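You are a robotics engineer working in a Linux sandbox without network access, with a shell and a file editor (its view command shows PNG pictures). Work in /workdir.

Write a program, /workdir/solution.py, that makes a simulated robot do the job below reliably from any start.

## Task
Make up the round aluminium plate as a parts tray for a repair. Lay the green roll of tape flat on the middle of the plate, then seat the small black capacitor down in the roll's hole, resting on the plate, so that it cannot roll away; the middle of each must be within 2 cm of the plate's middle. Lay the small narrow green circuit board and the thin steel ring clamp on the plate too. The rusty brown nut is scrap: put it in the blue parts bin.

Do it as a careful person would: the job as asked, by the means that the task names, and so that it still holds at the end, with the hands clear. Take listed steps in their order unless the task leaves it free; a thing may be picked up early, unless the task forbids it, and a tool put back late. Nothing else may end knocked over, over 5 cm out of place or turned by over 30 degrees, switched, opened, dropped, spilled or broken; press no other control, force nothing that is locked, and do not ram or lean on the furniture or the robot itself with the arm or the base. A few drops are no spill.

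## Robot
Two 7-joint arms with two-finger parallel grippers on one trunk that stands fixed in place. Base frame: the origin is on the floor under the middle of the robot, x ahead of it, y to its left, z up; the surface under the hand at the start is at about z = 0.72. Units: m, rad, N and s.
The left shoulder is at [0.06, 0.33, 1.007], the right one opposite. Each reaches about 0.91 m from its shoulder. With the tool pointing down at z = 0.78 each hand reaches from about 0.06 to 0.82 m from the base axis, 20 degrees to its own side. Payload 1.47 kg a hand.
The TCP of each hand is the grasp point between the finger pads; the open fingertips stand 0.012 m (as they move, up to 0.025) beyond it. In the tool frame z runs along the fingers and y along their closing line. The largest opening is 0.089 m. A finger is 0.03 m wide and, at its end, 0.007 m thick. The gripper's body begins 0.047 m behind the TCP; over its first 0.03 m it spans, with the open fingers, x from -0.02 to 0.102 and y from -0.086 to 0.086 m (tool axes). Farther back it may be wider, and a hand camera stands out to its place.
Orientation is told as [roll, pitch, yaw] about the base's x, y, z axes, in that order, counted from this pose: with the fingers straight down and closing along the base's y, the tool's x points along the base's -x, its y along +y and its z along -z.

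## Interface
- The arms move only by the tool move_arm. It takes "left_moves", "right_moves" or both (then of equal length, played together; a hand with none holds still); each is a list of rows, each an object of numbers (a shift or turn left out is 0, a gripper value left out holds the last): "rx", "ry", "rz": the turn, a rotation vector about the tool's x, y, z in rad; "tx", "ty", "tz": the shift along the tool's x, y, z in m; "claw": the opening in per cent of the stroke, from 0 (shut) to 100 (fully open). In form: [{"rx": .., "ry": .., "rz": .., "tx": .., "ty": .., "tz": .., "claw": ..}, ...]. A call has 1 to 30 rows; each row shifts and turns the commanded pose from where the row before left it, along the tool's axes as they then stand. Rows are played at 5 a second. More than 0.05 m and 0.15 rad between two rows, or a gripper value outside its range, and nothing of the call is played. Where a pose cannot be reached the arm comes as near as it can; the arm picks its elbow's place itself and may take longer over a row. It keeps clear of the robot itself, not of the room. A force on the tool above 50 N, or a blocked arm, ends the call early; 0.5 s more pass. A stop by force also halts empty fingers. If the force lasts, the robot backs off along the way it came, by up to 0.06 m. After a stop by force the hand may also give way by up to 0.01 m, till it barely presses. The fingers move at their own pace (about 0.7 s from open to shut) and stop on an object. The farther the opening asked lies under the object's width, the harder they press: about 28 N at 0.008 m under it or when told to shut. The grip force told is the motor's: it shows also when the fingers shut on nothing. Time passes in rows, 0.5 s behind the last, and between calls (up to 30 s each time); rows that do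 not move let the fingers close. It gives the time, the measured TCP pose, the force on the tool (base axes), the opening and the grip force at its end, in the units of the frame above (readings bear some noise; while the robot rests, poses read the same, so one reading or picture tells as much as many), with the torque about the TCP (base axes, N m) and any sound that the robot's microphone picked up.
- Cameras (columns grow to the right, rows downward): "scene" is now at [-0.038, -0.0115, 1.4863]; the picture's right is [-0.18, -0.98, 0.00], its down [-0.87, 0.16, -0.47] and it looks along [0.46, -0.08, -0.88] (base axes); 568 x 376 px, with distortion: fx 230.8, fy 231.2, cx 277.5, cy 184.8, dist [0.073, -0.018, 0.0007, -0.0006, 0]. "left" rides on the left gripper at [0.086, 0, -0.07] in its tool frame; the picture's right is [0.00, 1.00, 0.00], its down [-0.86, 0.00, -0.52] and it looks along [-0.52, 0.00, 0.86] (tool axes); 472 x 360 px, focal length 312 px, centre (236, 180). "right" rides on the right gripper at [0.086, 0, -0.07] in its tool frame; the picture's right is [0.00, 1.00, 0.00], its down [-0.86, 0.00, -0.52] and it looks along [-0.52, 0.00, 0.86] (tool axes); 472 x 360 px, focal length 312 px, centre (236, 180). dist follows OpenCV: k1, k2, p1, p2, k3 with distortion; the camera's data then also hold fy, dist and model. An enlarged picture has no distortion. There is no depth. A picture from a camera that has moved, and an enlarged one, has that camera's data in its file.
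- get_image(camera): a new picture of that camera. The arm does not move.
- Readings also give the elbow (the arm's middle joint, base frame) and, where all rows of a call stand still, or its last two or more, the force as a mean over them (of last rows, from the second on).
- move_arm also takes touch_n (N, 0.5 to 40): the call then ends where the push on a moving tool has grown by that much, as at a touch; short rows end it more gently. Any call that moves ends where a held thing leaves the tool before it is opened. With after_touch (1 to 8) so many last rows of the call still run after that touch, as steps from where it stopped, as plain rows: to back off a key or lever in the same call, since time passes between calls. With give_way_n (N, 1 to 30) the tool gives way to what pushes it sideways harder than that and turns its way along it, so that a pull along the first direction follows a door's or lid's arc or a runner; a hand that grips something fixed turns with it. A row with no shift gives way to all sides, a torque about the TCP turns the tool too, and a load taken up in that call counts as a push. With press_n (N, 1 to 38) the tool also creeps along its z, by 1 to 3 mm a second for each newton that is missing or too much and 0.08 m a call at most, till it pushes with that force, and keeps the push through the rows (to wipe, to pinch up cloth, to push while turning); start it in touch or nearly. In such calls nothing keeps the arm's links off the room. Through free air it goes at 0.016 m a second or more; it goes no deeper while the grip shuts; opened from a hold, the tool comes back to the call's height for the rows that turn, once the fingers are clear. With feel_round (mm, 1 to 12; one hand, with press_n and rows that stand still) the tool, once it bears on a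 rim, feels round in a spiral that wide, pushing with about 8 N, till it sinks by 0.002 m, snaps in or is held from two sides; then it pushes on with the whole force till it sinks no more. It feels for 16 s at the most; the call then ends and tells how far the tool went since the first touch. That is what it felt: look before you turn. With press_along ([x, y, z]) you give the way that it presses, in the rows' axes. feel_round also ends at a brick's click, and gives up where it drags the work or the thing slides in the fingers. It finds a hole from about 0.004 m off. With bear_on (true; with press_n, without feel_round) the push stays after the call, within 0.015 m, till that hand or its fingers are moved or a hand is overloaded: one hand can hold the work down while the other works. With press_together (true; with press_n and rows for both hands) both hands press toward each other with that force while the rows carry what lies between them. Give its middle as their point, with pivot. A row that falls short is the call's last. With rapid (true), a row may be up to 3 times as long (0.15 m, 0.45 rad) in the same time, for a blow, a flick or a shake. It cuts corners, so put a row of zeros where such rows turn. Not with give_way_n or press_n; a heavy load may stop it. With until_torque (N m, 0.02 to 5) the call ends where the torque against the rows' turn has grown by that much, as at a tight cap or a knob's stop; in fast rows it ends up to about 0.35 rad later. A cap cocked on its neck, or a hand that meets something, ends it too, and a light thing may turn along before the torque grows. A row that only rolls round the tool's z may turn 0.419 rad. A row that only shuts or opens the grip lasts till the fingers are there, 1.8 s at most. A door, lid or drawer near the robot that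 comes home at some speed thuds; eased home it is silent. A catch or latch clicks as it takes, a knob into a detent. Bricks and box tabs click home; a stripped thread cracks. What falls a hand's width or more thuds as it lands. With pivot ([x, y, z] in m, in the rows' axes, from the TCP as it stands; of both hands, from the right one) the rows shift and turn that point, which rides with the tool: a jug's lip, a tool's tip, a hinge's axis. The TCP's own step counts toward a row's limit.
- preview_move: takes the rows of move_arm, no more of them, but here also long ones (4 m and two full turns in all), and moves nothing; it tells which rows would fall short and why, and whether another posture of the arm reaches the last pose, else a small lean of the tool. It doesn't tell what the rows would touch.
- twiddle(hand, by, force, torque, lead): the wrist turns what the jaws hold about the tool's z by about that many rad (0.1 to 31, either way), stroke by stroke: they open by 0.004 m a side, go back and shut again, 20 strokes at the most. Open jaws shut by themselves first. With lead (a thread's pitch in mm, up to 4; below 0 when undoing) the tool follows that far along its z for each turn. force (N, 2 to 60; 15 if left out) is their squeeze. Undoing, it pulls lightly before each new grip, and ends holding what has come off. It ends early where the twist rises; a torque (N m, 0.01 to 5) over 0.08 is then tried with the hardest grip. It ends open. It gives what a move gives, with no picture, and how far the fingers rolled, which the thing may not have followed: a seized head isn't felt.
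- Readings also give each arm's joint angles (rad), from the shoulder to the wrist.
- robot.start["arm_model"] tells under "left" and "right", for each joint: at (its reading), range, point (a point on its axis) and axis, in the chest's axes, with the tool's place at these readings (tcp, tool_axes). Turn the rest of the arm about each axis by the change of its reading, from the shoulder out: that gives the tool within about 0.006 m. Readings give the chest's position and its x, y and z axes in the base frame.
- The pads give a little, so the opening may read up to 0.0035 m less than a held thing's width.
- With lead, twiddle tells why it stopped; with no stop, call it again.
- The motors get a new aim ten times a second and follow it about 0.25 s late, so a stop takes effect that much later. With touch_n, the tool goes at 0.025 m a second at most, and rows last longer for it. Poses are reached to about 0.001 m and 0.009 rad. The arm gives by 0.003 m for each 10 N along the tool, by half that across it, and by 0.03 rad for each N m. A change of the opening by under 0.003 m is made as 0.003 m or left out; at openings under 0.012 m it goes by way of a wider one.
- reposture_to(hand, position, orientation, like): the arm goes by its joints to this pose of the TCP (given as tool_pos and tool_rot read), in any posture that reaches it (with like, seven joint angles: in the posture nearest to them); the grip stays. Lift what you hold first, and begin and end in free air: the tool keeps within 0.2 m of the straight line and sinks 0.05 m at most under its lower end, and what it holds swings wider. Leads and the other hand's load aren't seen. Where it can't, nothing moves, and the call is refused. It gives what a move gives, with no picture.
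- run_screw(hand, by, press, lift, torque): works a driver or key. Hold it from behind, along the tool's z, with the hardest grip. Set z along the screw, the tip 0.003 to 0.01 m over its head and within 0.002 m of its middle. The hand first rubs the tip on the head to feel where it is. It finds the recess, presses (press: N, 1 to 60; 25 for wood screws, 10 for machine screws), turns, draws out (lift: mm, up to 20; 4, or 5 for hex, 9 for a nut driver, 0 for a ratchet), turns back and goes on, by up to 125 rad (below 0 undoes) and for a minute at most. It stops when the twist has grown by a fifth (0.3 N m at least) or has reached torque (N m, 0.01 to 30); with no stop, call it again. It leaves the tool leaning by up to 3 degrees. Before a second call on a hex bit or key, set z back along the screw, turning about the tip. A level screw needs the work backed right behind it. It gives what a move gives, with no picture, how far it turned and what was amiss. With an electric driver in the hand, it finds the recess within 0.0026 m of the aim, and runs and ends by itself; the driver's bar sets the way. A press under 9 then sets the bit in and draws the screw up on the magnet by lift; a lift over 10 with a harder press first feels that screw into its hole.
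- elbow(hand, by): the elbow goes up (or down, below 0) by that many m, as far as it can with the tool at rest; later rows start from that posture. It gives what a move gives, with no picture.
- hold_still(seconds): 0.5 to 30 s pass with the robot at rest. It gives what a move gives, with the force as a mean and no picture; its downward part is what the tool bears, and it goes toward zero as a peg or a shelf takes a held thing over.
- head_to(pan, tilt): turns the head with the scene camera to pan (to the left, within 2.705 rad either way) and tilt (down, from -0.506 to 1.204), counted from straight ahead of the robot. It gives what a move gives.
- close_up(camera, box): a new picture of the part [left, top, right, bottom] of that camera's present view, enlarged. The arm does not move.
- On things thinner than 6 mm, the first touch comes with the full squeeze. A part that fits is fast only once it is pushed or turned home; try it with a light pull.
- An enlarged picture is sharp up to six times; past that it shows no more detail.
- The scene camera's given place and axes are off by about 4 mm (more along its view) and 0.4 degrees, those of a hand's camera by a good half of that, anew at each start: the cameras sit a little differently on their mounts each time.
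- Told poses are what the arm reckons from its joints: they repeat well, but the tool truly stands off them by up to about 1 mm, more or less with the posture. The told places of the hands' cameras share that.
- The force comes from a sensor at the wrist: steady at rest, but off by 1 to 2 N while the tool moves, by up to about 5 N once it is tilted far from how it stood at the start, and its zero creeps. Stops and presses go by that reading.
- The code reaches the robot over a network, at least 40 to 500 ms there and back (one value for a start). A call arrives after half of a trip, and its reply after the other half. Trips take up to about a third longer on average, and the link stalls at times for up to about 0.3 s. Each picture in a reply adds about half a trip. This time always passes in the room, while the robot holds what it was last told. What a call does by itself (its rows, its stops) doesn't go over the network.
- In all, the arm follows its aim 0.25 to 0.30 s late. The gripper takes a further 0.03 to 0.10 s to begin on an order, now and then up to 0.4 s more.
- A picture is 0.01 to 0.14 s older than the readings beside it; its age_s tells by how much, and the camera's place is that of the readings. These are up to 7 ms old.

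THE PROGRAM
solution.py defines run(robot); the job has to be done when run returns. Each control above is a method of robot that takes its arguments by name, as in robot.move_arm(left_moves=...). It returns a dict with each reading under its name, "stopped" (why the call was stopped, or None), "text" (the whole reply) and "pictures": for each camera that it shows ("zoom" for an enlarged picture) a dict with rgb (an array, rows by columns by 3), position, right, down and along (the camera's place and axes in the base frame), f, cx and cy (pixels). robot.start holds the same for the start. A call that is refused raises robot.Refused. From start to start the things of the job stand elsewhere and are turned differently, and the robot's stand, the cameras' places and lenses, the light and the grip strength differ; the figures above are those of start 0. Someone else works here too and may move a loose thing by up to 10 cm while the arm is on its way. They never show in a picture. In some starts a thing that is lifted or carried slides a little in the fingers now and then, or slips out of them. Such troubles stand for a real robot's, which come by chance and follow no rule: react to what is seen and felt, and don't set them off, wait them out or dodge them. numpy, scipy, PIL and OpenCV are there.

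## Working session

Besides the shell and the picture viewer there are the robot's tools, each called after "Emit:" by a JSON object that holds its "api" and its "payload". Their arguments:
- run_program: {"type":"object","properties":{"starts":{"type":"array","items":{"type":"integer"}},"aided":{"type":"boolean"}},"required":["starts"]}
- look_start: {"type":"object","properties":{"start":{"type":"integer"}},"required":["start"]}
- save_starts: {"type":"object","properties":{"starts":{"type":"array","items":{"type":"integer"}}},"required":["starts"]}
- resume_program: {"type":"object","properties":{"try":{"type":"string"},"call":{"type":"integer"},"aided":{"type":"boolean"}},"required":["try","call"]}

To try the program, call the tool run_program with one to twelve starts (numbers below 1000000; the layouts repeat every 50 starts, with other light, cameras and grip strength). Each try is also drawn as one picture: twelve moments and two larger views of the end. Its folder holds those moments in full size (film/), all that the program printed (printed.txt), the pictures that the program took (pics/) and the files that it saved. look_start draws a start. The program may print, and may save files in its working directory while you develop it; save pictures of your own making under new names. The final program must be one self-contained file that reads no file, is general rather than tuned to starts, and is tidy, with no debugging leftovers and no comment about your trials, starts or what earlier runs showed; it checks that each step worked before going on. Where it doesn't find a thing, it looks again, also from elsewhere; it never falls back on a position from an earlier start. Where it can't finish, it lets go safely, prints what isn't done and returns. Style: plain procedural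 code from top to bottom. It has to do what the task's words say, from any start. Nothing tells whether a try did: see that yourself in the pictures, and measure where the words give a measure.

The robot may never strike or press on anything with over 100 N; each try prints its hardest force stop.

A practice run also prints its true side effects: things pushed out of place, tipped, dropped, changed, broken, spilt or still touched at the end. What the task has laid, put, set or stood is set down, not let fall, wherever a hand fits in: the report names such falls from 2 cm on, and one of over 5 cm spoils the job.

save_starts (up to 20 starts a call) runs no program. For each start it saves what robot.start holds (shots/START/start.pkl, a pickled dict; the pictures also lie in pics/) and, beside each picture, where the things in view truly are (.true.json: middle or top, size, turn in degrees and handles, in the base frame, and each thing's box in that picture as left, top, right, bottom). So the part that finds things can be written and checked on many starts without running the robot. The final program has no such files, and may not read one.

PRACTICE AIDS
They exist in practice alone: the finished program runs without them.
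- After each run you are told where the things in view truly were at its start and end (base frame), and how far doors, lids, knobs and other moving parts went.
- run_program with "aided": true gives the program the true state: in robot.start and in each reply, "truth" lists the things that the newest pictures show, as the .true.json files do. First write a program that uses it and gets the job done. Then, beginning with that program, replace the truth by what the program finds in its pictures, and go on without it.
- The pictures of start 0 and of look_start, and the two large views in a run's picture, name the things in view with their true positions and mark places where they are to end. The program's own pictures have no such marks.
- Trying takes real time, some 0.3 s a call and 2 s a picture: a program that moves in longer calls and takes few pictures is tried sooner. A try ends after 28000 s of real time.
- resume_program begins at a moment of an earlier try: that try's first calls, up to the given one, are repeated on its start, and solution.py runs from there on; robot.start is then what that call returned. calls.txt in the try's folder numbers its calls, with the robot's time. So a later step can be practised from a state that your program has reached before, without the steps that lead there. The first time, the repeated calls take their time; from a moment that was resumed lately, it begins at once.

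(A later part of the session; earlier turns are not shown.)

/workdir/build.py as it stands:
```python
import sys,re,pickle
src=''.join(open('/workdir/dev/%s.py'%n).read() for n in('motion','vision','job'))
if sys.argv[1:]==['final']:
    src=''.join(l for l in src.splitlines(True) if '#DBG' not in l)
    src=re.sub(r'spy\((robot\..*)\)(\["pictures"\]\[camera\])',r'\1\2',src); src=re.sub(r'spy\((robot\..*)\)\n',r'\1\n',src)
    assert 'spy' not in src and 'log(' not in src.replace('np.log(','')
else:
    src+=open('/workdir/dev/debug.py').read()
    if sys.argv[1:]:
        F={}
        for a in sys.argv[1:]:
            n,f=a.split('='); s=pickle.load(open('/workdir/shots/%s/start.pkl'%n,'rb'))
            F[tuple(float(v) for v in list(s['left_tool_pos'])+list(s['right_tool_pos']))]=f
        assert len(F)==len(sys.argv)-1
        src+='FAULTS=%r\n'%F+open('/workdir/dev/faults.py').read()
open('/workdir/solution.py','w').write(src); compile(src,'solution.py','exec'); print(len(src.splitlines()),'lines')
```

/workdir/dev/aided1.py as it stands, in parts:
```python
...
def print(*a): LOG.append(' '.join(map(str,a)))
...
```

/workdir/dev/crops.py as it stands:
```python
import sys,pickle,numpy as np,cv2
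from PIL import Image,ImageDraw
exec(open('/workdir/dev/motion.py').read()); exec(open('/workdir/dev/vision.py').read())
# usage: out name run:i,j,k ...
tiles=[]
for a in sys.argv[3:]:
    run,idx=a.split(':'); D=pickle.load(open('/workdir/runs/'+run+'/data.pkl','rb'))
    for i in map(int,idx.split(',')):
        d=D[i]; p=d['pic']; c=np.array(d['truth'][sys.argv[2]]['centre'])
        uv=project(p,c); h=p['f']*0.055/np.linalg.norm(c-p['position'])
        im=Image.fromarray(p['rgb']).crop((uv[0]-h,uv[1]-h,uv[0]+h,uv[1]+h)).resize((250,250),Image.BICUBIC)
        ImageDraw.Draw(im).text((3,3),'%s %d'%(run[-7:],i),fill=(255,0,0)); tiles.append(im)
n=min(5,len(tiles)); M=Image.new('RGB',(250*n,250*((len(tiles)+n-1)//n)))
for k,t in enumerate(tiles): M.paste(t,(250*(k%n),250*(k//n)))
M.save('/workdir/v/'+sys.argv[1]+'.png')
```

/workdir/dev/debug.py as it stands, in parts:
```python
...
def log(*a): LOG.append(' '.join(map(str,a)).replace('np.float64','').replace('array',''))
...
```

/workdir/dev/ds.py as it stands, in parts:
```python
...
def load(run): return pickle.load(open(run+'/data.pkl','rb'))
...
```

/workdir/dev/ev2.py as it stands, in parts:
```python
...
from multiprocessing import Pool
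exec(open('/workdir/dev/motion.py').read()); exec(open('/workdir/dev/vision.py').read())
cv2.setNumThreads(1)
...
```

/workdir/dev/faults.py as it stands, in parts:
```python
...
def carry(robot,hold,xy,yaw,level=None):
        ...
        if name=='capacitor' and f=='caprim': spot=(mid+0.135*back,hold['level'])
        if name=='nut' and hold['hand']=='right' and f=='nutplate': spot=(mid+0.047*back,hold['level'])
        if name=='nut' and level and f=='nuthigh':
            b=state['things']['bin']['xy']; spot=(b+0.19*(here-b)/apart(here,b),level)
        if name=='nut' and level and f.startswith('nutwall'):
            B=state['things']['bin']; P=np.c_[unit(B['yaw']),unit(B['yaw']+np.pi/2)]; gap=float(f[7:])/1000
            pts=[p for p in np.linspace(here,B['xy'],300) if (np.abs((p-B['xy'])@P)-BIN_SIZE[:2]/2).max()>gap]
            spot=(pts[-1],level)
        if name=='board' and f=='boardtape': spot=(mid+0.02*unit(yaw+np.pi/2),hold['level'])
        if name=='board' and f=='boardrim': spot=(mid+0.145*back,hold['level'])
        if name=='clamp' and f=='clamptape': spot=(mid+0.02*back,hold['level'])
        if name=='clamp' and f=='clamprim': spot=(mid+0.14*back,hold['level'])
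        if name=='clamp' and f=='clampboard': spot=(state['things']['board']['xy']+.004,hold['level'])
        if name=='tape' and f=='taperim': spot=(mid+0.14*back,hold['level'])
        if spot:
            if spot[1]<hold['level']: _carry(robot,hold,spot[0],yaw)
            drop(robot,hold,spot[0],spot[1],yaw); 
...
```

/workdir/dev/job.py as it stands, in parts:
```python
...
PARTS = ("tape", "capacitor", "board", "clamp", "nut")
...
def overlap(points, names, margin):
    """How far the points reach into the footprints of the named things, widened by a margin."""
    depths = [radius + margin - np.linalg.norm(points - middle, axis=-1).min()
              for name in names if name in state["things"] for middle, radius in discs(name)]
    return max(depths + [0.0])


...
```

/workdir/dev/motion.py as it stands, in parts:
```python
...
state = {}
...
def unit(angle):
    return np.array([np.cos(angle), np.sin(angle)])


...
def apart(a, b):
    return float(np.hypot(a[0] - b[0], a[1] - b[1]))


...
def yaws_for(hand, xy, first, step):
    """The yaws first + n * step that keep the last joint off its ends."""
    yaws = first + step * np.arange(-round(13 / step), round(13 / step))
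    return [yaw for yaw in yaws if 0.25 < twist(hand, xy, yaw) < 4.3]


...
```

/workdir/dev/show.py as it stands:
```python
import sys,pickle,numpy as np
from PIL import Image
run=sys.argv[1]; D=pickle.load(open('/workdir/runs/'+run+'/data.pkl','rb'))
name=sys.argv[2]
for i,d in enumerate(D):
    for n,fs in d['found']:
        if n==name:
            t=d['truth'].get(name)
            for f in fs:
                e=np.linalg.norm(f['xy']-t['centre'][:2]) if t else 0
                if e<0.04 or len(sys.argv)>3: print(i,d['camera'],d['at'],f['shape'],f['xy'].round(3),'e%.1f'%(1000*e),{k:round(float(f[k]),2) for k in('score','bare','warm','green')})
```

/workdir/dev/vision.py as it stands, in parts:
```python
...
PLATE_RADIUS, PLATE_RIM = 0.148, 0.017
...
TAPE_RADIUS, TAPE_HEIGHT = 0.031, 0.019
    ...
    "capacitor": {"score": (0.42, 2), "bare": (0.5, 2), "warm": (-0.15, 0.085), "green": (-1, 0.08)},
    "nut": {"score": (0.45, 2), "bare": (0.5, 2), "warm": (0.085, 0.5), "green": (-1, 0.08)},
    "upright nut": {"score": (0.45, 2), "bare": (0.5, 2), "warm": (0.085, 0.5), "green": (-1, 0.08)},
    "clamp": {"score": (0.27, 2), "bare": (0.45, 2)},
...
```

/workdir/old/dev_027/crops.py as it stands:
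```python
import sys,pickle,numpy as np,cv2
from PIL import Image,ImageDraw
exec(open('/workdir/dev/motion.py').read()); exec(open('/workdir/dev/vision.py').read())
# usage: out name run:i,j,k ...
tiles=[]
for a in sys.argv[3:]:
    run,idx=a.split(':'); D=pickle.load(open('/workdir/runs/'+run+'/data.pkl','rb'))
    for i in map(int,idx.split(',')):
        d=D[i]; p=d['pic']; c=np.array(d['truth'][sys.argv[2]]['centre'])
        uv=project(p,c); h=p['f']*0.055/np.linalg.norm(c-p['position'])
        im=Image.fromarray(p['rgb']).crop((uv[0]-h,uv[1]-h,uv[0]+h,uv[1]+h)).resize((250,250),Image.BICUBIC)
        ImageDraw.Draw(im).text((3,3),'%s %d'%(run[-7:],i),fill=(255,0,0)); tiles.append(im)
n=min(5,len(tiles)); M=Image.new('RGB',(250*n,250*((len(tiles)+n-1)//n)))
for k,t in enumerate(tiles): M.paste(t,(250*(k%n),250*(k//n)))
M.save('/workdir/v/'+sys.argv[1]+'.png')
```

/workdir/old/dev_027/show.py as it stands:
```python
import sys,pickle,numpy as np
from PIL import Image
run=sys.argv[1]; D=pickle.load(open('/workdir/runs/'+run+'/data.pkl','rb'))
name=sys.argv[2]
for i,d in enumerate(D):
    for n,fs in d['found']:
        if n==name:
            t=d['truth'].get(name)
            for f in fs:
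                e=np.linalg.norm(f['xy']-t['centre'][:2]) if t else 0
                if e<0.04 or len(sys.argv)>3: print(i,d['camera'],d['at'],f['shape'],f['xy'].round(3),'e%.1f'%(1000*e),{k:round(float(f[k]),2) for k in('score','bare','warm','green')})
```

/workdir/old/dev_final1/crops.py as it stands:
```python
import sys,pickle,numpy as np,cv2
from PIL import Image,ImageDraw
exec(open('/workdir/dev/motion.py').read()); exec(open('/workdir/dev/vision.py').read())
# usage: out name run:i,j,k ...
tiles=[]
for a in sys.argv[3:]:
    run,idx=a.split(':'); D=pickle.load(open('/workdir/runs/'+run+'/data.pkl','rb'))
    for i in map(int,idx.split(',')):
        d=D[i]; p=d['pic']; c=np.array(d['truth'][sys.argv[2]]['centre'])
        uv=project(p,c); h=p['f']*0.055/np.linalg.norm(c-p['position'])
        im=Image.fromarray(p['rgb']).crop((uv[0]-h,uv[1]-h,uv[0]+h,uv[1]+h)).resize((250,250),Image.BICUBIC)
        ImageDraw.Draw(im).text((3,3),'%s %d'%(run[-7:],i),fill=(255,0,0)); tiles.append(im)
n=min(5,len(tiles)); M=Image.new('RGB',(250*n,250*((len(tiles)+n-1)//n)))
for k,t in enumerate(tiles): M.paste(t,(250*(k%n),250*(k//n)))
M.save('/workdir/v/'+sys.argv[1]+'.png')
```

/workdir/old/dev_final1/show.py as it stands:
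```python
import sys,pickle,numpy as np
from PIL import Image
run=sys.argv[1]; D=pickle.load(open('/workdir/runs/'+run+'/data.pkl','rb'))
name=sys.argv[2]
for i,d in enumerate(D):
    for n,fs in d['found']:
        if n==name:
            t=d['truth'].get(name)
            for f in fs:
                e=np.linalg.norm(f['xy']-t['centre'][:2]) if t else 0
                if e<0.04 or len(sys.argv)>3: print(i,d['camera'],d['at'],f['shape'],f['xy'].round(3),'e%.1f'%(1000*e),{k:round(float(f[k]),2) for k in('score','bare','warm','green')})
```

```bash
cd /workdir && python3 dev/nutev2.py old/dev_final1/vision.py nut /tmp/nA.pkl 012 013 014 022 023 026 027 029; python3 dev/nutrep.py /tmp/nA.pkl; python3 - <<'EOF'
import pickle,numpy as np
key=lambda f:f['score']+.3*f['bare']+.02*(' ' not in f['shape'])
for fn in('/tmp/nA.pkl','/tmp/nC.pkl'):
  print(fn); M=[]
  for r in pickle.load(open(fn,'rb')):
    if r['vis'] and r['cam']!='scene':
        c=[f for f in r['cands'] if f['e']<15 and f['ok']]
        a=max([key(f) for f in c if ' ' not in f['shape']],default=0); b=max([key(f) for f in c if ' ' in f['shape']],default=0)
        up=60<r['t']['tilt']<120; m=(b-a) if up else (a-b)
        if a or b:
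            if r['dist']>0.17: M.append(m)
            if m<0.03: print('  ',r['run'],r['i'],round(r['dist'],2),r['t']['centre'],r['t']['tilt'],round(a,2),round(b,2))
  print('margin',np.percentile(M,[0,2,10,50]).round(2))
EOF
```

```text
===== /tmp/nA.pkl
scene bench n 130 ok 125 score [0.48 0.76 0.81 0.89] e [ 5.9 11.9 13.3] yaw [0.51 0.52 0.52] wrong pose 0
scene plate n  72 ok  72 score [0.7  0.73 0.82 0.85] e [ 6.9 12.3 15. ] yaw [0.51 0.52 0.52] wrong pose 2
    FP 27 [(0.55, 'start13', 5, [0.19, 0.51]), (0.49, 'start52', 5, [0.21, 0.5]), (0.49, '_start2', 5, [0.21, 0.5])]
high  bench n   6 ok   6 score [0.57 0.58 0.62 0.69] e [1.1 1.8 2.3] yaw [0.5  0.51 0.51] wrong pose 0
high  plate n  12 ok  12 score [0.65 0.65 0.68 0.82] e [1.  2.4 2.8] yaw [0.5  0.51 0.51] wrong pose 0
    FP 0 []
hover bench n 209 ok 208 score [0.44 0.73 0.82 0.87] e [ 1.2  3.5 11.6] yaw [0.51 0.52 0.52] wrong pose 6
hover plate n  73 ok  66 score [0.37 0.43 0.61 0.75] e [1.3 2.1 2.6] yaw [0.51 0.52 0.52] wrong pose 3
    FP 2 [(0.48, 'start28', 39, [0.8, 0.13]), (0.45, 'start25', 38, [0.86, 0.23])]
/tmp/nA.pkl
   012_start1 121 0.14 [0.419, 0.381, 0.726] 0 1.14 1.12
   012_start10 34 0.15 [0.5, 0.058, 0.726] 0 1.17 1.14
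   012_start10 39 0.15 [0.577, -0.329, 0.73] 90 1.01 1.02
   012_start14 141 0.15 [0.335, 0.287, 0.726] 0 1.13 1.11
   012_start17 43 0.14 [0.437, 0.192, 0.726] 0 1.17 1.16
   012_start18 140 0.14 [0.475, 0.49, 0.726] 0 1.11 1.11
   012_start18 143 0.14 [0.484, 0.15, 0.726] 0 1.16 1.15
   012_start2 126 0.14 [0.446, 0.203, 0.726] 0 1.1 1.1
   012_start20 46 0.14 [0.256, 0.141, 0.726] 0 1.17 1.14
   012_start21 37 0.14 [0.395, 0.446, 0.726] 0 1.12 1.11
   012_start21 40 0.14 [0.46, 0.174, 0.726] 0 1.15 1.15
   012_start21 44 0.14 [0.366, -0.033, 0.729] 8 1.13 1.11
   012_start22 54 0.15 [0.495, 0.235, 0.726] 0 1.09 1.09
   012_start22 57 0.15 [0.394, 0.064, 0.726] 0 1.11 1.1
   012_start4 207 0.14 [0.6, 0.105, 0.726] 0 1.01 1.02
   012_start9 33 0.15 [0.273, 0.388, 0.726] 0 1.01 1.02
   012_start9 36 0.15 [0.376, 0.187, 0.726] 0 1.04 1.04
   012_start9 43 0.15 [0.376, 0.039, 0.728] 0 0.78 0.76
   013_start23 39 0.23 [0.512, 0.213, 0.73] 90 1.24 1.18
   013_start24 411 0.22 [0.418, -0.362, 0.726] 0 0 1.08
   013_start24 418 0.22 [0.418, -0.362, 0.726] 0 0 1.03
   013_start24 421 0.22 [0.418, -0.362, 0.726] 0 0 1.03
   014_start0 58 0.19 [0.418, 0.068, 0.728] 180 0.7 0.78
   014_start0 59 0.2 [0.418, 0.068, 0.728] 180 0.68 0.88
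   014_start0 60 0.2 [0.418, 0.068, 0.728] 180 0.79 0.97
   027_start83 41 0.21 [0.439, 0.221, 0.73] 90 1.14 1.15
margin [-1.08 -0.07  0.1   0.2 ]
/tmp/nC.pkl
   012_start10 36 0.26 [0.577, -0.329, 0.73] 90 1.03 0.98
   012_start10 39 0.15 [0.577, -0.329, 0.73] 90 1.22 1.16
   013_start23 39 0.23 [0.512, 0.213, 0.73] 90 1.27 1.18
   013_start24 392 0.22 [0.418, -0.362, 0.726] 0 0 0.97
   013_start24 394 0.22 [0.418, -0.362, 0.726] 0 0.94 0.98
   013_start24 396 0.22 [0.418, -0.362, 0.726] 0 1.01 1.06
   013_start24 402 0.21 [0.418, -0.362, 0.726] 0 1.04 1.03
   013_start24 406 0.22 [0.418, -0.362, 0.726] 0 1.02 1.05
   013_start24 408 0.22 [0.418, -0.362, 0.726] 0 1.0 1.06
   013_start24 409 0.22 [0.418, -0.362, 0.726] 0 0.97 0.97
   013_start24 411 0.22 [0.418, -0.362, 0.726] 0 0 1.03
   013_start24 415 0.21 [0.418, -0.362, 0.726] 0 1.02 1.04
   013_start24 418 0.22 [0.418, -0.362, 0.726] 0 0.94 0.98
   013_start24 421 0.22 [0.418, -0.362, 0.726] 0 0.94 0.97
   013_start24 424 0.22 [0.418, -0.362, 0.726] 0 1.02 1.05
   013_start24 427 0.21 [0.418, -0.362, 0.726] 0 0.98 1.04
   013_start24 429 0.22 [0.418, -0.362, 0.726] 0 1.01 1.05
   013_start26 111 0.42 [0.424, 0.503, 0.726] 0 0.91 0.92
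   014_start0 58 0.19 [0.418, 0.068, 0.728] 180 0.87 0.91
   014_start0 59 0.2 [0.418, 0.068, 0.728] 180 0.82 0.9
   014_start0 60 0.2 [0.418, 0.068, 0.728] 180 0.86 0.89
margin [-1.03 -0.05  0.11  0.2 ]
```

```bash
cd /workdir && python3 - <<'EOF'
import pickle,numpy as np
rows=pickle.load(open('/tmp/nC.pkl','rb'))
for th in(.45,.5,.53,.55,.58):
    print(th,[(k,sum(f['ok'] and f['e']>40 and f['score']>th for r in rows if (r['cam']=='scene')==s for f in r['cands']),
       sum(not any(f['ok'] and f['e']<25 and f['score']>th for f in r['cands']) for r in rows if (r['cam']=='scene')==s and r['vis'])) for k,s in(('scene FP,miss',True),('hand',False))])
print(sorted((round(max(f['score'] for f in r['cands'] if f['e']<25),2),r['run'],r['i'],r['cam']) for r in rows if r['vis'] and any(f['e']<25 for f in r['cands']))[:14])
EOF
python3 - <<'EOF'
def edit(path,pairs):
    s=open(path).read()
    for a,b in pairs:
        assert s.count(a)==1,(path,a,s.count(a))
        s=s.replace(a,b)
    open(path,'w').write(s)
edit('/workdir/dev/vision.py',[('    "nut": {"score": (0.45, 2)','    "nut": {"score": (0.53, 2)'),('"upright nut": {"score": (0.45, 2)','"upright nut": {"score": (0.53, 2)')])
EOF
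grep -n "def pull_clear" -A28 dev/job.py
```

```text
0.45 [('scene FP,miss', 143, 0), ('hand', 2, 0)]
0.5 [('scene FP,miss', 118, 0), ('hand', 1, 0)]
0.53 [('scene FP,miss', 68, 1), ('hand', 0, 0)]
0.55 [('scene FP,miss', 23, 1), ('hand', 0, 0)]
0.58 [('scene FP,miss', 7, 1), ('hand', 0, 0)]
[(0.52, '023_start13', 7, 'scene'), (0.62, '013_start26', 111, 'left'), (0.63, '027_start80', 7, 'scene'), (0.63, '029_start46', 20, 'right'), (0.64, '029_start46', 26, 'right'), (0.65, '013_start24', 404, 'right'), (0.66, '029_start46', 12, 'right'), (0.66, '029_start46', 16, 'right'), (0.66, '029_start46', 30, 'right'), (0.67, '012_start2', 1, 'scene'), (0.67, '013_start2', 1, 'scene'), (0.67, '013_start24', 392, 'right'), (0.67, '013_start24', 409, 'right'), (0.67, '013_start24', 421, 'right')]
337:def pull_clear(robot, hand, name):
338-    """Draw a part along under the tips of the shut fingers: to the open floor of the plate, or away from its rim."""
339-    part, middle = state["things"][name], state["things"]["plate"]["xy"]
340-    out = apart(part["xy"], middle)
341-    away = (part["xy"] - middle) / out
342-    on_plate = out < PLATE_RADIUS - 0.005
343-    radii = (max(out, TAPE_RADIUS + 0.013), 0.075) if on_plate else (max(out, PLATE_RADIUS + 0.018), 0.22)
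344-    way = [middle + radius * away for radius in np.linspace(*radii, 12)]
345-    height = SHAPES[part["shape"]][2][0][0][:, 2].max() + tip_length(0.0)
346-    room = lambda a: sum(crowding(at(xy, TABLE + height), a, 0.0) for xy in way[::4] + way[-1:])
347-    yaws = [a for a in yaws_for(hand, way[0], np.arctan2(away[1], away[0]) + np.pi / 2, np.pi) if room(a) < np.inf]
348-    if not yaws:
349-        return
350-    yaw = min(yaws, key=lambda a: abs(a - tool_pose(hand)[1]))
351-    rise(robot, hand, TABLE + 0.085)
352-    log('  !! pull clear', name, 'r %.3f -> %.3f' % (out, apart(way[-1], middle)))  #DBG
353-    if move(robot, hand, at(way[0], TABLE + 0.085), yaw, 0.0, 0.0):
354-        touch = feel_down(robot, hand, way[0], floor_at(way[0]) + height)
355-        log('    touch', touch and round(1000 * (touch - floor_at(way[0]) - height), 1))  #DBG
356-        if touch is not None:
357-            poses = [(at(xy, touch - 0.0012 + floor_at(xy) - floor_at(way[0])), yaw, 0.0) for xy in way]
358-            play(robot, hand, rows_through(hand, poses))
359-            log('    pulled', state['reading']['stopped'], tool_pose(hand)[0], poses[-1][0], state['reading'][hand + '_ft_force'])  #DBG
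360-            state["things"][name] = dict(part, xy=part["xy"] + way[-1] - way[0], floor=floor_at(way[-1]))
361-
362-
363-def shift_plate(robot, name):
364-    """Push the plate a little way off a part that was dropped by its rim, and may lie under it or lean on it."""
365-    middle = state["things"]["plate"]["xy"]
```

```bash
cd /workdir && python3 - <<'EOF'
def edit(path,pairs):
    s=open(path).read()
    for a,b in pairs:
        assert s.count(a)==1,(path,a,s.count(a))
        s=s.replace(a,b)
    open(path,'w').write(s)
edit('dev/vision.py',[('    "nut": {"score": (0.53, 2)','    "nut": {"score": (0.55, 2)'),('"upright nut": {"score": (0.53, 2)','"upright nut": {"score": (0.55, 2)')])
edit('dev/job.py',[('''    away = (part["xy"] - middle) / out
    on_plate = out < PLATE_RADIUS - 0.005
    radii = (max(out, TAPE_RADIUS + 0.013), 0.075) if on_plate else (max(out, PLATE_RADIUS + 0.018), 0.22)
    way = [middle + radius * away for radius in np.linspace(*radii, 12)]
''','''    side = np.arctan2(part["xy"][1] - middle[1], part["xy"][0] - middle[0])
    on_plate = out < PLATE_RADIUS - 0.005
    first, last = (max(out, TAPE_RADIUS + 0.013), 0.075) if on_plate else (max(out, PLATE_RADIUS + 0.018), 0.22)
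    ways = [np.linspace(middle + first * unit(side), middle + last * unit(side + aside / last), 12)
            for aside in (0.0, 0.025, -0.025, 0.05, -0.05, 0.075, -0.075)]
    way = min(ways, key=lambda points: sum(overlap(xy, set(PARTS) - {name}, 0.03) for xy in points))
'''),
('''for xy in way[::4] + way[-1:])
    yaws = [a for a in yaws_for(hand, way[0], np.arctan2(away[1], away[0]) + np.pi / 2, np.pi) if room(a) < np.inf]
''','''for xy in way)
    yaws = [a for a in yaws_for(hand, way[0], side + np.pi / 2, np.pi) if room(a) < np.inf]
'''),
("""'r %.3f -> %.3f' % (out, apart(way[-1], middle)))""","""'r %.3f -> %.3f' % (out, apart(way[-1], middle)), way[0].round(3), way[-1].round(3))""")])
edit('dev/faults.py',[("""        if name=='board' and f=='boardtape'""","""        if f.startswith(name+'by') and (name!='nut' or hold['hand']=='right'):
            u,v=map(float,f[len(name)+2:].split('_')); B=state['things']['board']; o=(B['xy']-mid)/apart(B['xy'],mid)
            spot=(B['xy']+u/1000*np.array([-o[1],o[0]])+v/1000*o,hold['level'])
        if name=='board' and f=='boardtape'""")])
EOF
python3 build.py 1=nutby0_32 2=nutby35_30 4=nutby-25_26 5=nutby0_-20 6=nutby52_8 8=nutby10_5 9=nutby-15_48 10=clampby0_32 12=clampby30_26 13=clampby0_-20 14=nutby-40_40 16=clampby-20_45
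```

```text
1284 lines
```

Emit:
{"api": "run_program", "payload": {"starts": [1,2,4,5,6,8,9,10,12,13,14,16], "aided": true}}

```text
start 1: the program ran to its end; ended at 234 s after 153 calls; force stops 0; side effects: none; picture: runs/030_start1/film.png
truly, at the start (base frame, m): insulating tape middle [0.274, 0.247, 0.729], turned -19.0 degrees; aluminium plate middle [0.41, -0.02, 0.729], turned -90.0 degrees; small black capacitor middle [0.513, 0.211, 0.728], turned 66.0 degrees; green circuit board middle [0.617, 0.024, 0.723], turned -151.0 degrees; steel neck clamp middle [0.587, 0.173, 0.722], turned -22.0 degrees; rusty nut middle [0.419, 0.381, 0.726], turned 27.0 degrees; salvage bin middle [0.388, -0.331, 0.782], turned -106.0 degrees
truly, at the end (base frame, m): insulating tape middle [0.41, -0.022, 0.731], turned -19.0 degrees; aluminium plate middle [0.41, -0.02, 0.729], turned -90.0 degrees; small black capacitor middle [0.412, -0.022, 0.73], turned 67.0 degrees; green circuit board middle [0.376, 0.042, 0.725], turned -150.0 degrees; steel neck clamp middle [0.475, -0.018, 0.724], turned -22.0 degrees; rusty nut middle [0.425, -0.341, 0.73], turned 45.0 degrees; salvage bin middle [0.388, -0.331, 0.783], turned -106.0 degrees
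truly, parts that move: pliers handle turns from 0 (shut) to 32 (open) degrees: 0.1 at the start, 0.1 to 0.1 on the way, 0.1 at the end

start 2: the program ran to its end; ended at 262 s after 149 calls; force stops 0; side effects: none; picture: runs/030_start2/film.png
truly, at the start (base frame, m): insulating tape middle [0.377, 0.203, 0.729], turned 107.0 degrees; aluminium plate middle [0.452, -0.009, 0.729], turned 0.0 degrees; small black capacitor middle [0.491, 0.344, 0.728], turned -32.0 degrees; green circuit board middle [0.723, 0.096, 0.723], turned 71.0 degrees; steel neck clamp middle [0.704, 0.187, 0.722], turned -145.0 degrees; rusty nut middle [0.446, 0.203, 0.726], turned -141.0 degrees; salvage bin middle [0.326, -0.349, 0.782], turned 55.0 degrees
truly, at the end (base frame, m): insulating tape middle [0.454, -0.01, 0.731], turned 107.0 degrees; aluminium plate middle [0.452, -0.01, 0.729], turned 0.0 degrees; small black capacitor middle [0.45, -0.007, 0.73], turned -35.0 degrees; green circuit board middle [0.517, -0.031, 0.725], turned 71.0 degrees; steel neck clamp middle [0.393, 0.017, 0.724], turned -175.0 degrees; rusty nut middle [0.296, -0.331, 0.73], turned 87.0 degrees; salvage bin middle [0.326, -0.349, 0.783], turned 55.0 degrees
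truly, parts that move: pliers handle turns from 0 (shut) to 32 (open) degrees: 0.1 at the start, 0.1 to 0.1 on the way, 0.1 at the end

start 4: the program ran to its end; ended at 239 s after 143 calls; force stops 0; side effects: none; picture: runs/030_start4/film.png
truly, at the start (base frame, m): insulating tape middle [0.262, 0.374, 0.729], turned -121.0 degrees; aluminium plate middle [0.411, -0.002, 0.729], turned 2.0 degrees; small black capacitor middle [0.498, 0.19, 0.728], turned 134.0 degrees; green circuit board middle [0.684, -0.008, 0.723], turned -18.0 degrees; steel neck clamp middle [0.423, 0.262, 0.722], turned -111.0 degrees; rusty nut middle [0.6, 0.105, 0.726], turned -163.0 degrees; salvage bin middle [0.318, -0.39, 0.782], turned 159.0 degrees
truly, at the end (base frame, m): insulating tape middle [0.408, -0.001, 0.731], turned -121.0 degrees; aluminium plate middle [0.411, -0.002, 0.729], turned 2.0 degrees; small black capacitor middle [0.409, -0.002, 0.73], turned 133.0 degrees; green circuit board middle [0.435, 0.064, 0.725], turned -19.0 degrees; steel neck clamp middle [0.348, -0.024, 0.724], turned -125.0 degrees; rusty nut middle [0.304, -0.422, 0.73], turned 130.0 degrees; salvage bin middle [0.318, -0.39, 0.783], turned 159.0 degrees
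truly, parts that move: pliers handle turns from 0 (shut) to 32 (open) degrees: 0.1 at the start, 0.1 to 0.1 on the way, 0.1 at the end

start 5: the program ran to its end; ended at 314 s after 164 calls; force stops 0; side effects: none; picture: runs/030_start5/film.png
truly, at the start (base frame, m): insulating tape middle [0.313, 0.293, 0.729], turned 29.0 degrees; aluminium plate middle [0.336, -0.078, 0.729], turned -6.0 degrees; small black capacitor middle [0.418, 0.331, 0.728], turned 160.0 degrees; green circuit board middle [0.687, 0.091, 0.723], turned -32.0 degrees; steel neck clamp middle [0.402, 0.181, 0.722], turned -29.0 degrees; rusty nut middle [0.426, 0.127, 0.726], turned 110.0 degrees; salvage bin middle [0.527, -0.396, 0.782], turned 6.0 degrees; television front frame middle [0.717, 0.449, 0.884], turned -71.0 degrees; purple toothbrush middle [0.727, 0.225, 0.728], turned 24.0 degrees
truly, at the end (base frame, m): insulating tape middle [0.335, -0.08, 0.731], turned 29.0 degrees; aluminium plate middle [0.336, -0.078, 0.729], turned -6.0 degrees; small black capacitor middle [0.336, -0.08, 0.73], turned 161.0 degrees; green circuit board middle [0.372, -0.019, 0.725], turned -32.0 degrees; steel neck clamp middle [0.4, -0.084, 0.724], turned -29.0 degrees; rusty nut middle [0.53, -0.431, 0.734], turned -84.0 degrees; salvage bin middle [0.527, -0.396, 0.783], turned 6.0 degrees
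truly, parts that move: pliers handle turns from 0 (shut) to 32 (open) degrees: 0.1 at the start, 0.1 to 0.1 on the way, 0.1 at the end

start 6: the program ran to its end; ended at 269 s after 160 calls; force stops 0; side effects: none; picture: runs/030_start6/film.png
truly, at the start (base frame, m): insulating tape middle [0.35, 0.275, 0.729], turned -167.0 degrees; aluminium plate middle [0.41, -0.02, 0.729], turned -90.0 degrees; small black capacitor middle [0.248, 0.169, 0.728], turned -64.0 degrees; green circuit board middle [0.623, 0.108, 0.723], turned -148.0 degrees; steel neck clamp middle [0.594, 0.178, 0.722], turned -126.0 degrees; rusty nut middle [0.47, 0.368, 0.726], turned 42.0 degrees; salvage bin middle [0.358, -0.32, 0.782], turned 9.0 degrees; television front frame middle [0.717, 0.499, 0.884], turned -71.0 degrees; purple toothbrush middle [0.727, 0.275, 0.728], turned 24.0 degrees
truly, at the end (base frame, m): insulating tape middle [0.409, -0.021, 0.731], turned -167.0 degrees; aluminium plate middle [0.41, -0.02, 0.729], turned -90.0 degrees; small black capacitor middle [0.41, -0.024, 0.73], turned -67.0 degrees; green circuit board middle [0.374, 0.041, 0.725], turned -147.0 degrees; steel neck clamp middle [0.471, 0.018, 0.724], turned -126.0 degrees; rusty nut middle [0.363, -0.356, 0.734], turned 99.0 degrees; salvage bin middle [0.358, -0.32, 0.783], turned 9.0 degrees
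truly, parts that move: pliers handle turns from 0 (shut) to 32 (open) degrees: 0.1 at the start, 0.1 to 0.1 on the way, 0.1 at the end

start 8: the program ran to its end; ended at 239 s after 140 calls; force stops 0; side effects: none; picture: runs/030_start8/film.png
truly, at the start (base frame, m): insulating tape middle [0.349, 0.233, 0.729], turned -10.0 degrees; aluminium plate middle [0.41, -0.07, 0.729], turned -90.0 degrees; small black capacitor middle [0.487, 0.277, 0.728], turned 32.0 degrees; green circuit board middle [0.735, 0.034, 0.723], turned -54.0 degrees; steel neck clamp middle [0.567, 0.182, 0.722], turned -5.0 degrees; rusty nut middle [0.311, 0.312, 0.726], turned 63.0 degrees; salvage bin middle [0.344, -0.334, 0.782], turned 77.0 degrees
truly, at the end (base frame, m): insulating tape middle [0.412, -0.07, 0.731], turned -10.0 degrees; aluminium plate middle [0.41, -0.07, 0.729], turned -90.0 degrees; small black capacitor middle [0.412, -0.07, 0.73], turned 27.0 degrees; green circuit board middle [0.466, -0.027, 0.725], turned -54.0 degrees; steel neck clamp middle [0.34, -0.068, 0.724], turned 0.0 degrees; rusty nut middle [0.314, -0.325, 0.73], turned 108.0 degrees; salvage bin middle [0.344, -0.334, 0.783], turned 77.0 degrees
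truly, parts that move: pliers handle turns from 0 (shut) to 32 (open) degrees: 0.1 at the start, 0.1 to 0.1 on the way, 0.1 at the end

start 9: the program ran to its end; ended at 280 s after 156 calls; force stops 0; side effects: none; picture: runs/030_start9/film.png
truly, at the start (base frame, m): insulating tape middle [0.498, 0.194, 0.729], turned 88.0 degrees; aluminium plate middle [0.378, -0.009, 0.729], turned -177.0 degrees; small black capacitor middle [0.527, 0.286, 0.728], turned 170.0 degrees; green circuit board middle [0.487, 0.303, 0.723], turned 83.0 degrees; steel neck clamp middle [0.732, 0.135, 0.722], turned -5.0 degrees; rusty nut middle [0.273, 0.388, 0.726], turned -84.0 degrees; salvage bin middle [0.475, -0.325, 0.782], turned 98.0 degrees
truly, at the end (base frame, m): insulating tape middle [0.378, -0.01, 0.731], turned 87.0 degrees; aluminium plate middle [0.378, -0.009, 0.729], turned -178.0 degrees; small black capacitor middle [0.381, -0.01, 0.73], turned 168.0 degrees; green circuit board middle [0.308, 0.002, 0.725], turned 82.0 degrees; steel neck clamp middle [0.427, -0.05, 0.724], turned -6.0 degrees; rusty nut middle [0.436, -0.33, 0.73], turned -113.0 degrees; salvage bin middle [0.475, -0.325, 0.783], turned 98.0 degrees
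truly, parts that move: pliers handle turns from 0 (shut) to 32 (open) degrees: 0.1 at the start, 0.1 to 0.1 on the way, 0.1 at the end

start 10: the program ran to its end; ended at 217 s after 131 calls; force stops 0; side effects: steel neck clamp was let fall 3 cm into its place; picture: runs/030_start10/film.png
truly, at the start (base frame, m): insulating tape middle [0.422, 0.247, 0.729], turned -78.0 degrees; aluminium plate middle [0.41, -0.12, 0.729], turned -90.0 degrees; small black capacitor middle [0.419, 0.316, 0.728], turned -132.0 degrees; green circuit board middle [0.696, -0.037, 0.723], turned -81.0 degrees; steel neck clamp middle [0.614, -0.08, 0.722], turned 51.0 degrees; rusty nut middle [0.5, 0.058, 0.726], turned -180.0 degrees; salvage bin middle [0.476, -0.427, 0.782], turned -133.0 degrees
truly, at the end (base frame, m): insulating tape middle [0.413, -0.119, 0.731], turned -78.0 degrees; aluminium plate middle [0.41, -0.12, 0.729], turned -90.0 degrees; small black capacitor middle [0.413, -0.122, 0.73], turned -119.0 degrees; green circuit board middle [0.479, -0.11, 0.725], turned -82.0 degrees; steel neck clamp middle [0.509, -0.106, 0.727], turned 98.0 degrees; rusty nut middle [0.504, -0.453, 0.73], turned 137.0 degrees; salvage bin middle [0.476, -0.427, 0.783], turned -133.0 degrees
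truly, parts that move: pliers handle turns from 0 (shut) to 32 (open) degrees: 0.1 at the start, 0.1 to 0.1 on the way, 0.1 at the end

start 12: the program ran to its end; ended at 247 s after 142 calls; force stops 0; side effects: steel neck clamp was let fall 2 cm into its place; picture: runs/030_start12/film.png
truly, at the start (base frame, m): insulating tape middle [0.334, 0.237, 0.729], turned -125.0 degrees; aluminium plate middle [0.41, -0.02, 0.729], turned -90.0 degrees; small black capacitor middle [0.585, 0.018, 0.728], turned 86.0 degrees; green circuit board middle [0.741, 0.11, 0.723], turned -145.0 degrees; steel neck clamp middle [0.464, 0.217, 0.722], turned 129.0 degrees; rusty nut middle [0.493, 0.283, 0.726], turned 31.0 degrees; salvage bin middle [0.323, -0.364, 0.782], turned -77.0 degrees
truly, at the end (base frame, m): insulating tape middle [0.41, -0.018, 0.731], turned -125.0 degrees; aluminium plate middle [0.41, -0.02, 0.729], turned -90.0 degrees; small black capacitor middle [0.405, -0.015, 0.73], turned 64.0 degrees; green circuit board middle [0.434, -0.086, 0.725], turned -161.0 degrees; steel neck clamp middle [0.47, -0.102, 0.732], turned 138.0 degrees; rusty nut middle [0.287, -0.371, 0.73], turned -167.0 degrees; salvage bin middle [0.323, -0.364, 0.783], turned -77.0 degrees
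truly, parts that move: pliers handle turns from 0 (shut) to 32 (open) degrees: 0.1 at the start, 0.1 to 0.1 on the way, 0.1 at the end

start 13: the program ran to its end; ended at 917 s after 506 calls; force stops 0; side effects: none; picture: runs/030_start13/film.png
truly, at the start (base frame, m): insulating tape middle [0.31, 0.391, 0.729], turned -102.0 degrees; aluminium plate middle [0.396, -0.032, 0.729], turned 4.0 degrees; small black capacitor middle [0.308, 0.23, 0.728], turned -13.0 degrees; green circuit board middle [0.673, 0.034, 0.723], turned 153.0 degrees; steel neck clamp middle [0.421, 0.249, 0.722], turned -112.0 degrees; rusty nut middle [0.586, 0.143, 0.726], turned -118.0 degrees; salvage bin middle [0.321, -0.335, 0.782], turned -167.0 degrees
truly, at the end (base frame, m): insulating tape middle [0.398, -0.031, 0.731], turned -103.0 degrees; aluminium plate middle [0.396, -0.032, 0.729], turned 4.0 degrees; small black capacitor middle [0.402, -0.032, 0.73], turned -14.0 degrees; green circuit board middle [0.488, -0.004, 0.727], turned 107.0 degrees; steel neck clamp middle [0.469, -0.023, 0.728], turned -125.0 degrees; rusty nut middle [0.329, -0.37, 0.73], turned 163.0 degrees; salvage bin middle [0.321, -0.335, 0.783], turned -167.0 degrees
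truly, parts that move: pliers handle turns from 0 (shut) to 32 (open) degrees: 0.1 at the start, 0.1 to 0.1 on the way, 0.1 at the end; television channel up key slides from 0 (shut) to 2 (open) mm: -0 at the start, -0 to -0 on the way, -0 at the end; television channel down key slides from 0 (shut) to 2 (open) mm: -0 at the start, -0 to -0 on the way, -0 at the end; television volume up key slides from 0 (shut) to 2 (open) mm: -0 at the start, -0 to -0 on the way, -0 at the end; television volume down key slides from 0 (shut) to 2 (open) mm: -0 at the start, -0 to -0 on the way, -0 at the end; television menu key slides from 0 (shut) to 2 (open) mm: -0 at the start, -0 to -0 on the way, -0 at the end; television power key slides from 0 (shut) to 2 (open) mm: -0 at the start, -0 to -0 on the way, -0 at the end
Not done: the ring clamp is not on the plate

start 14: the program ran to its end; ended at 329 s after 171 calls; force stops 0; side effects: none; picture: runs/030_start14/film.png
truly, at the start (base frame, m): insulating tape middle [0.308, 0.203, 0.729], turned -167.0 degrees; aluminium plate middle [0.41, -0.07, 0.729], turned -90.0 degrees; small black capacitor middle [0.383, 0.265, 0.728], turned -163.0 degrees; green circuit board middle [0.612, -0.031, 0.723], turned 41.0 degrees; steel neck clamp middle [0.397, 0.123, 0.722], turned 7.0 degrees; rusty nut middle [0.335, 0.287, 0.726], turned -55.0 degrees; salvage bin middle [0.45, -0.372, 0.782], turned 146.0 degrees
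truly, at the end (base frame, m): insulating tape middle [0.411, -0.071, 0.731], turned -167.0 degrees; aluminium plate middle [0.41, -0.07, 0.729], turned -90.0 degrees; small black capacitor middle [0.411, -0.071, 0.73], turned -161.0 degrees; green circuit board middle [0.361, -0.021, 0.725], turned 31.0 degrees; steel neck clamp middle [0.453, -0.02, 0.724], turned 7.0 degrees; rusty nut middle [0.429, -0.4, 0.73], turned 115.0 degrees; salvage bin middle [0.45, -0.372, 0.783], turned 146.0 degrees
truly, parts that move: pliers handle turns from 0 (shut) to 32 (open) degrees: 0.1 at the start, 0.1 to 0.1 on the way, 0.1 at the end

start 16: the program ran to its end; ended at 267 s after 142 calls; force stops 0; side effects: steel neck clamp was let fall 2 cm into its place; picture: runs/030_start16/film.png
truly, at the start (base frame, m): insulating tape middle [0.312, 0.34, 0.729], turned 130.0 degrees; aluminium plate middle [0.396, -0.011, 0.729], turned -3.0 degrees; small black capacitor middle [0.645, 0.123, 0.728], turned -10.0 degrees; green circuit board middle [0.791, 0.026, 0.723], turned 110.0 degrees; steel neck clamp middle [0.466, 0.235, 0.722], turned -37.0 degrees; rusty nut middle [0.456, 0.431, 0.726], turned -119.0 degrees; salvage bin middle [0.418, -0.334, 0.782], turned 22.0 degrees
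truly, at the end (base frame, m): insulating tape middle [0.395, -0.013, 0.731], turned 130.0 degrees; aluminium plate middle [0.396, -0.011, 0.729], turned -3.0 degrees; small black capacitor middle [0.394, -0.013, 0.73], turned -13.0 degrees; green circuit board middle [0.443, 0.041, 0.725], turned 134.0 degrees; steel neck clamp middle [0.484, 0.057, 0.729], turned -33.0 degrees; rusty nut middle [0.429, -0.368, 0.73], turned 172.0 degrees; salvage bin middle [0.418, -0.334, 0.783], turned 22.0 degrees
truly, parts that move: pliers handle turns from 0 (shut) to 32 (open) degrees: 0.1 at the start, 0.1 to 0.1 on the way, 0.1 at the end
```

```bash
cd /workdir; for s in 1 2 4 5 6 8 9 14; do echo "== $s $(grep -c '^nut try' runs/030_start$s/log.txt) tries: $(grep -E 'pull clear|pick failed|search' runs/030_start$s/log.txt | cut -c1-22 | tr -s ' \n' ' ')"; done; sed -n '/^clamp try 1/,$p' runs/030_start13/log.txt | grep -v "measure\|hole black\|reposture\|->  *\[-0\|again" | cut -c1-190 | head -70
```

```text
== 1 3 tries:  search nut 
== 2 2 tries:  search nut 
== 4 2 tries:  search nut 
== 5 4 tries:  search nut !! pick failed 0.037 !! pull clear nut r !! pick failed 0.0 N 
== 6 3 tries:  search nut 
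== 8 2 tries:  search nut 
== 9 3 tries:  search nut 
== 14 4 tries:  search nut !! pick failed 0.011 !! pull clear nut r !! pick failed 0.0 N 
clamp try 1 t=134
    hover clamp 0.69 e0.8 ('left', 'yaw 0.65 lean 0.00 cost 0.09 open 0.051 w 0.031')
  floor 0.7201123076923077 0.72 uphill 0.0000 [0.937, 0.234, -0.639, 2.602, 0.394, 0.377, -2.546]
  width 0.0327 26.8 ahead 0.0001
  ## dropped clamp [0.41848035 0.01202521]
  !! LOST clamp [0.4189 0.0116 0.7768] None
    (truth: clamp moved [0.421, 0.249, 0.722] -> [0.421, 0.013, 0.729] tilt 15)
  plate e1.3 {'tape': (1.0, 0.003, 'e1.3'), 'board': (0.92, 0.07, 'e1.5'), 'clamp': (0.76, 0.05, 'e1.8')} ['board', 'capacitor', 'tape']
clamp try 2 t=162
  search clamp
  search clamp
  search clamp
survey {}
  search clamp
  search clamp
  search clamp
  search clamp
  search clamp
  plate e1.6 {'tape': (0.99, 0.002, 'e1.7'), 'board': (0.92, 0.07, 'e1.9'), 'clamp': (0.76, 0.05, 'e3.1')} ['board', 'capacitor', 'tape']
clamp try 3 t=276
  search clamp
survey {}
  search clamp
  search clamp
  search clamp
  search clamp
  search clamp
  search clamp
  search clamp
  plate e2.2 {'tape': (0.99, 0.002, 'e2.0'), 'board': (0.92, 0.069, 'e2.3')} ['board', 'capacitor', 'tape']
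clamp try 4 t=382
  search clamp
  search clamp
  search clamp
  search clamp
  search clamp
  search clamp
  search clamp
  search clamp
  plate e1.8 {'tape': (0.99, 0.002, 'e1.7'), 'board': (0.92, 0.07, 'e2.1'), 'clamp': (0.77, 0.05, 'e3.2')} ['board', 'capacitor', 'tape']
clamp try 5 t=455
    hover clamp 0.70 e2.1 ('left', 'yaw 0.00 lean 0.00 cost 5.28 open 0.055 w 0.031')
  search clamp
  search clamp
  search clamp
  search clamp
  search clamp
  search clamp
  search clamp
  plate e1.1 {'tape': (0.99, 0.002, 'e1.0'), 'board': (0.92, 0.069, 'e1.3'), 'clamp': (0.76, 0.05, 'e2.5')} ['board', 'capacitor', 'tape']
clamp try 6 t=513
  search clamp
  search clamp
  search clamp
  search clamp
  search clamp
  search clamp
  search clamp
  search clamp
  plate e1.0 {'tape': (0.99, 0.002, 'e0.9'), 'board': (0.92, 0.069, 'e1.2'), 'clamp': (0.76, 0.05, 'e2.3')} ['board', 'capacitor', 'tape']
clamp try 7 t=606
  search clamp
  search clamp
  search clamp
  search clamp
  search clamp
  search clamp
  search clamp
  search clamp
  plate e1.3 {'tape': (0.99, 0.002, 'e1.0'), 'board': (0.92, 0.069, 'e1.1'), 'clamp': (0.76, 0.05, 'e2.1')} ['board', 'capacitor', 'tape']
```

```bash
cd /workdir && python3 dev/show.py 030_start13 clamp | awk '$0 ~ /e[0-9]\.[0-9] /' | sed -n 3,32p | cut -c1-130; python3 dev/crops.py x clamp 030_start13:$(python3 - <<'EOF'
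import pickle
D=pickle.load(open('/workdir/runs/030_start13/data.pkl','rb'))
L=open('/workdir/runs/030_start13/log.txt').read().splitlines(); k=[i for i,l in enumerate(L) if l.startswith('clamp try 2')][0]
I=[i for i,d in enumerate(D) if d['at']>k and d['camera']!='scene' and 'clamp' in [n for n,_ in d['found']]]
print(','.join(map(str,I[:10])))
EOF
)
```

```text
31 left 48 clamp [0.42  0.013] e1.4 {'score': 0.59, 'bare': 0.35, 'warm': 0.16, 'green': 0.0}
32 left 49 clamp [0.419 0.012] e2.0 {'score': 0.56, 'bare': 0.45, 'warm': 0.13, 'green': 0.0}
33 left 49 clamp [0.419 0.013] e2.0 {'score': 0.6, 'bare': 0.34, 'warm': 0.17, 'green': 0.0}
34 left 50 clamp [0.419 0.012] e1.8 {'score': 0.56, 'bare': 0.46, 'warm': 0.13, 'green': 0.0}
35 left 50 clamp [0.418 0.013] e2.9 {'score': 0.58, 'bare': 0.34, 'warm': 0.17, 'green': 0.0}
36 left 51 clamp [0.419 0.012] e1.6 {'score': 0.56, 'bare': 0.45, 'warm': 0.13, 'green': 0.0}
48 left 54 clamp [0.421 0.01 ] e2.5 {'score': 0.21, 'bare': 0.42, 'warm': 0.11, 'green': 0.0}
50 right 54 clamp [0.421 0.013] e0.3 {'score': 0.57, 'bare': 0.46, 'warm': 0.14, 'green': 0.0}
51 left 54 clamp [0.42  0.014] e1.2 {'score': 0.71, 'bare': 0.39, 'warm': 0.16, 'green': 0.0}
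52 left 55 clamp [0.42  0.013] e1.2 {'score': 0.56, 'bare': 0.47, 'warm': 0.13, 'green': 0.0}
53 left 55 clamp [0.418 0.013] e3.2 {'score': 0.71, 'bare': 0.35, 'warm': 0.18, 'green': 0.0}
54 left 56 clamp [0.42  0.013] e1.2 {'score': 0.55, 'bare': 0.46, 'warm': 0.13, 'green': 0.0}
55 left 56 clamp [0.42  0.013] e1.3 {'score': 0.67, 'bare': 0.38, 'warm': 0.17, 'green': 0.0}
56 left 57 clamp [0.42  0.013] e1.1 {'score': 0.55, 'bare': 0.47, 'warm': 0.12, 'green': 0.0}
57 left 57 clamp [0.419 0.013] e2.4 {'score': 0.58, 'bare': 0.34, 'warm': 0.17, 'green': 0.0}
58 left 58 clamp [0.42  0.013] e1.4 {'score': 0.56, 'bare': 0.47, 'warm': 0.12, 'green': 0.0}
59 left 58 clamp [0.418 0.014] e3.1 {'score': 0.65, 'bare': 0.34, 'warm': 0.18, 'green': 0.0}
60 left 59 clamp [0.42  0.013] e1.2 {'score': 0.55, 'bare': 0.46, 'warm': 0.12, 'green': 0.0}
62 left 60 clamp [0.421 0.013] e0.3 {'score': 0.76, 'bare': 0.45, 'warm': 0.15, 'green': 0.0}
63 left 63 clamp [0.42  0.013] e1.4 {'score': 0.67, 'bare': 0.37, 'warm': 0.16, 'green': 0.0}
64 left 64 clamp [0.42  0.013] e1.1 {'score': 0.54, 'bare': 0.45, 'warm': 0.12, 'green': 0.0}
76 left 65 clamp [0.42  0.011] e2.4 {'score': 0.19, 'bare': 0.38, 'warm': 0.09, 'green': 0.0}
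78 right 65 clamp [0.42  0.013] e0.6 {'score': 0.58, 'bare': 0.46, 'warm': 0.14, 'green': 0.0}
79 left 65 clamp [0.419 0.013] e2.1 {'score': 0.6, 'bare': 0.35, 'warm': 0.17, 'green': 0.0}
80 left 66 clamp [0.42  0.013] e1.0 {'score': 0.55, 'bare': 0.47, 'warm': 0.12, 'green': 0.0}
81 left 66 clamp [0.418 0.013] e3.2 {'score': 0.66, 'bare': 0.34, 'warm': 0.18, 'green': 0.0}
82 left 67 clamp [0.42  0.013] e1.1 {'score': 0.56, 'bare': 0.46, 'warm': 0.13, 'green': 0.0}
83 left 67 clamp [0.419 0.014] e2.1 {'score': 0.63, 'bare': 0.36, 'warm': 0.16, 'green': 0.0}
84 left 68 clamp [0.42  0.013] e1.0 {'score': 0.54, 'bare': 0.45, 'warm': 0.12, 'green': 0.0}
85 left 68 clamp [0.42  0.014] e1.3 {'score': 0.67, 'bare': 0.38, 'warm': 0.16, 'green': 0.0}
```

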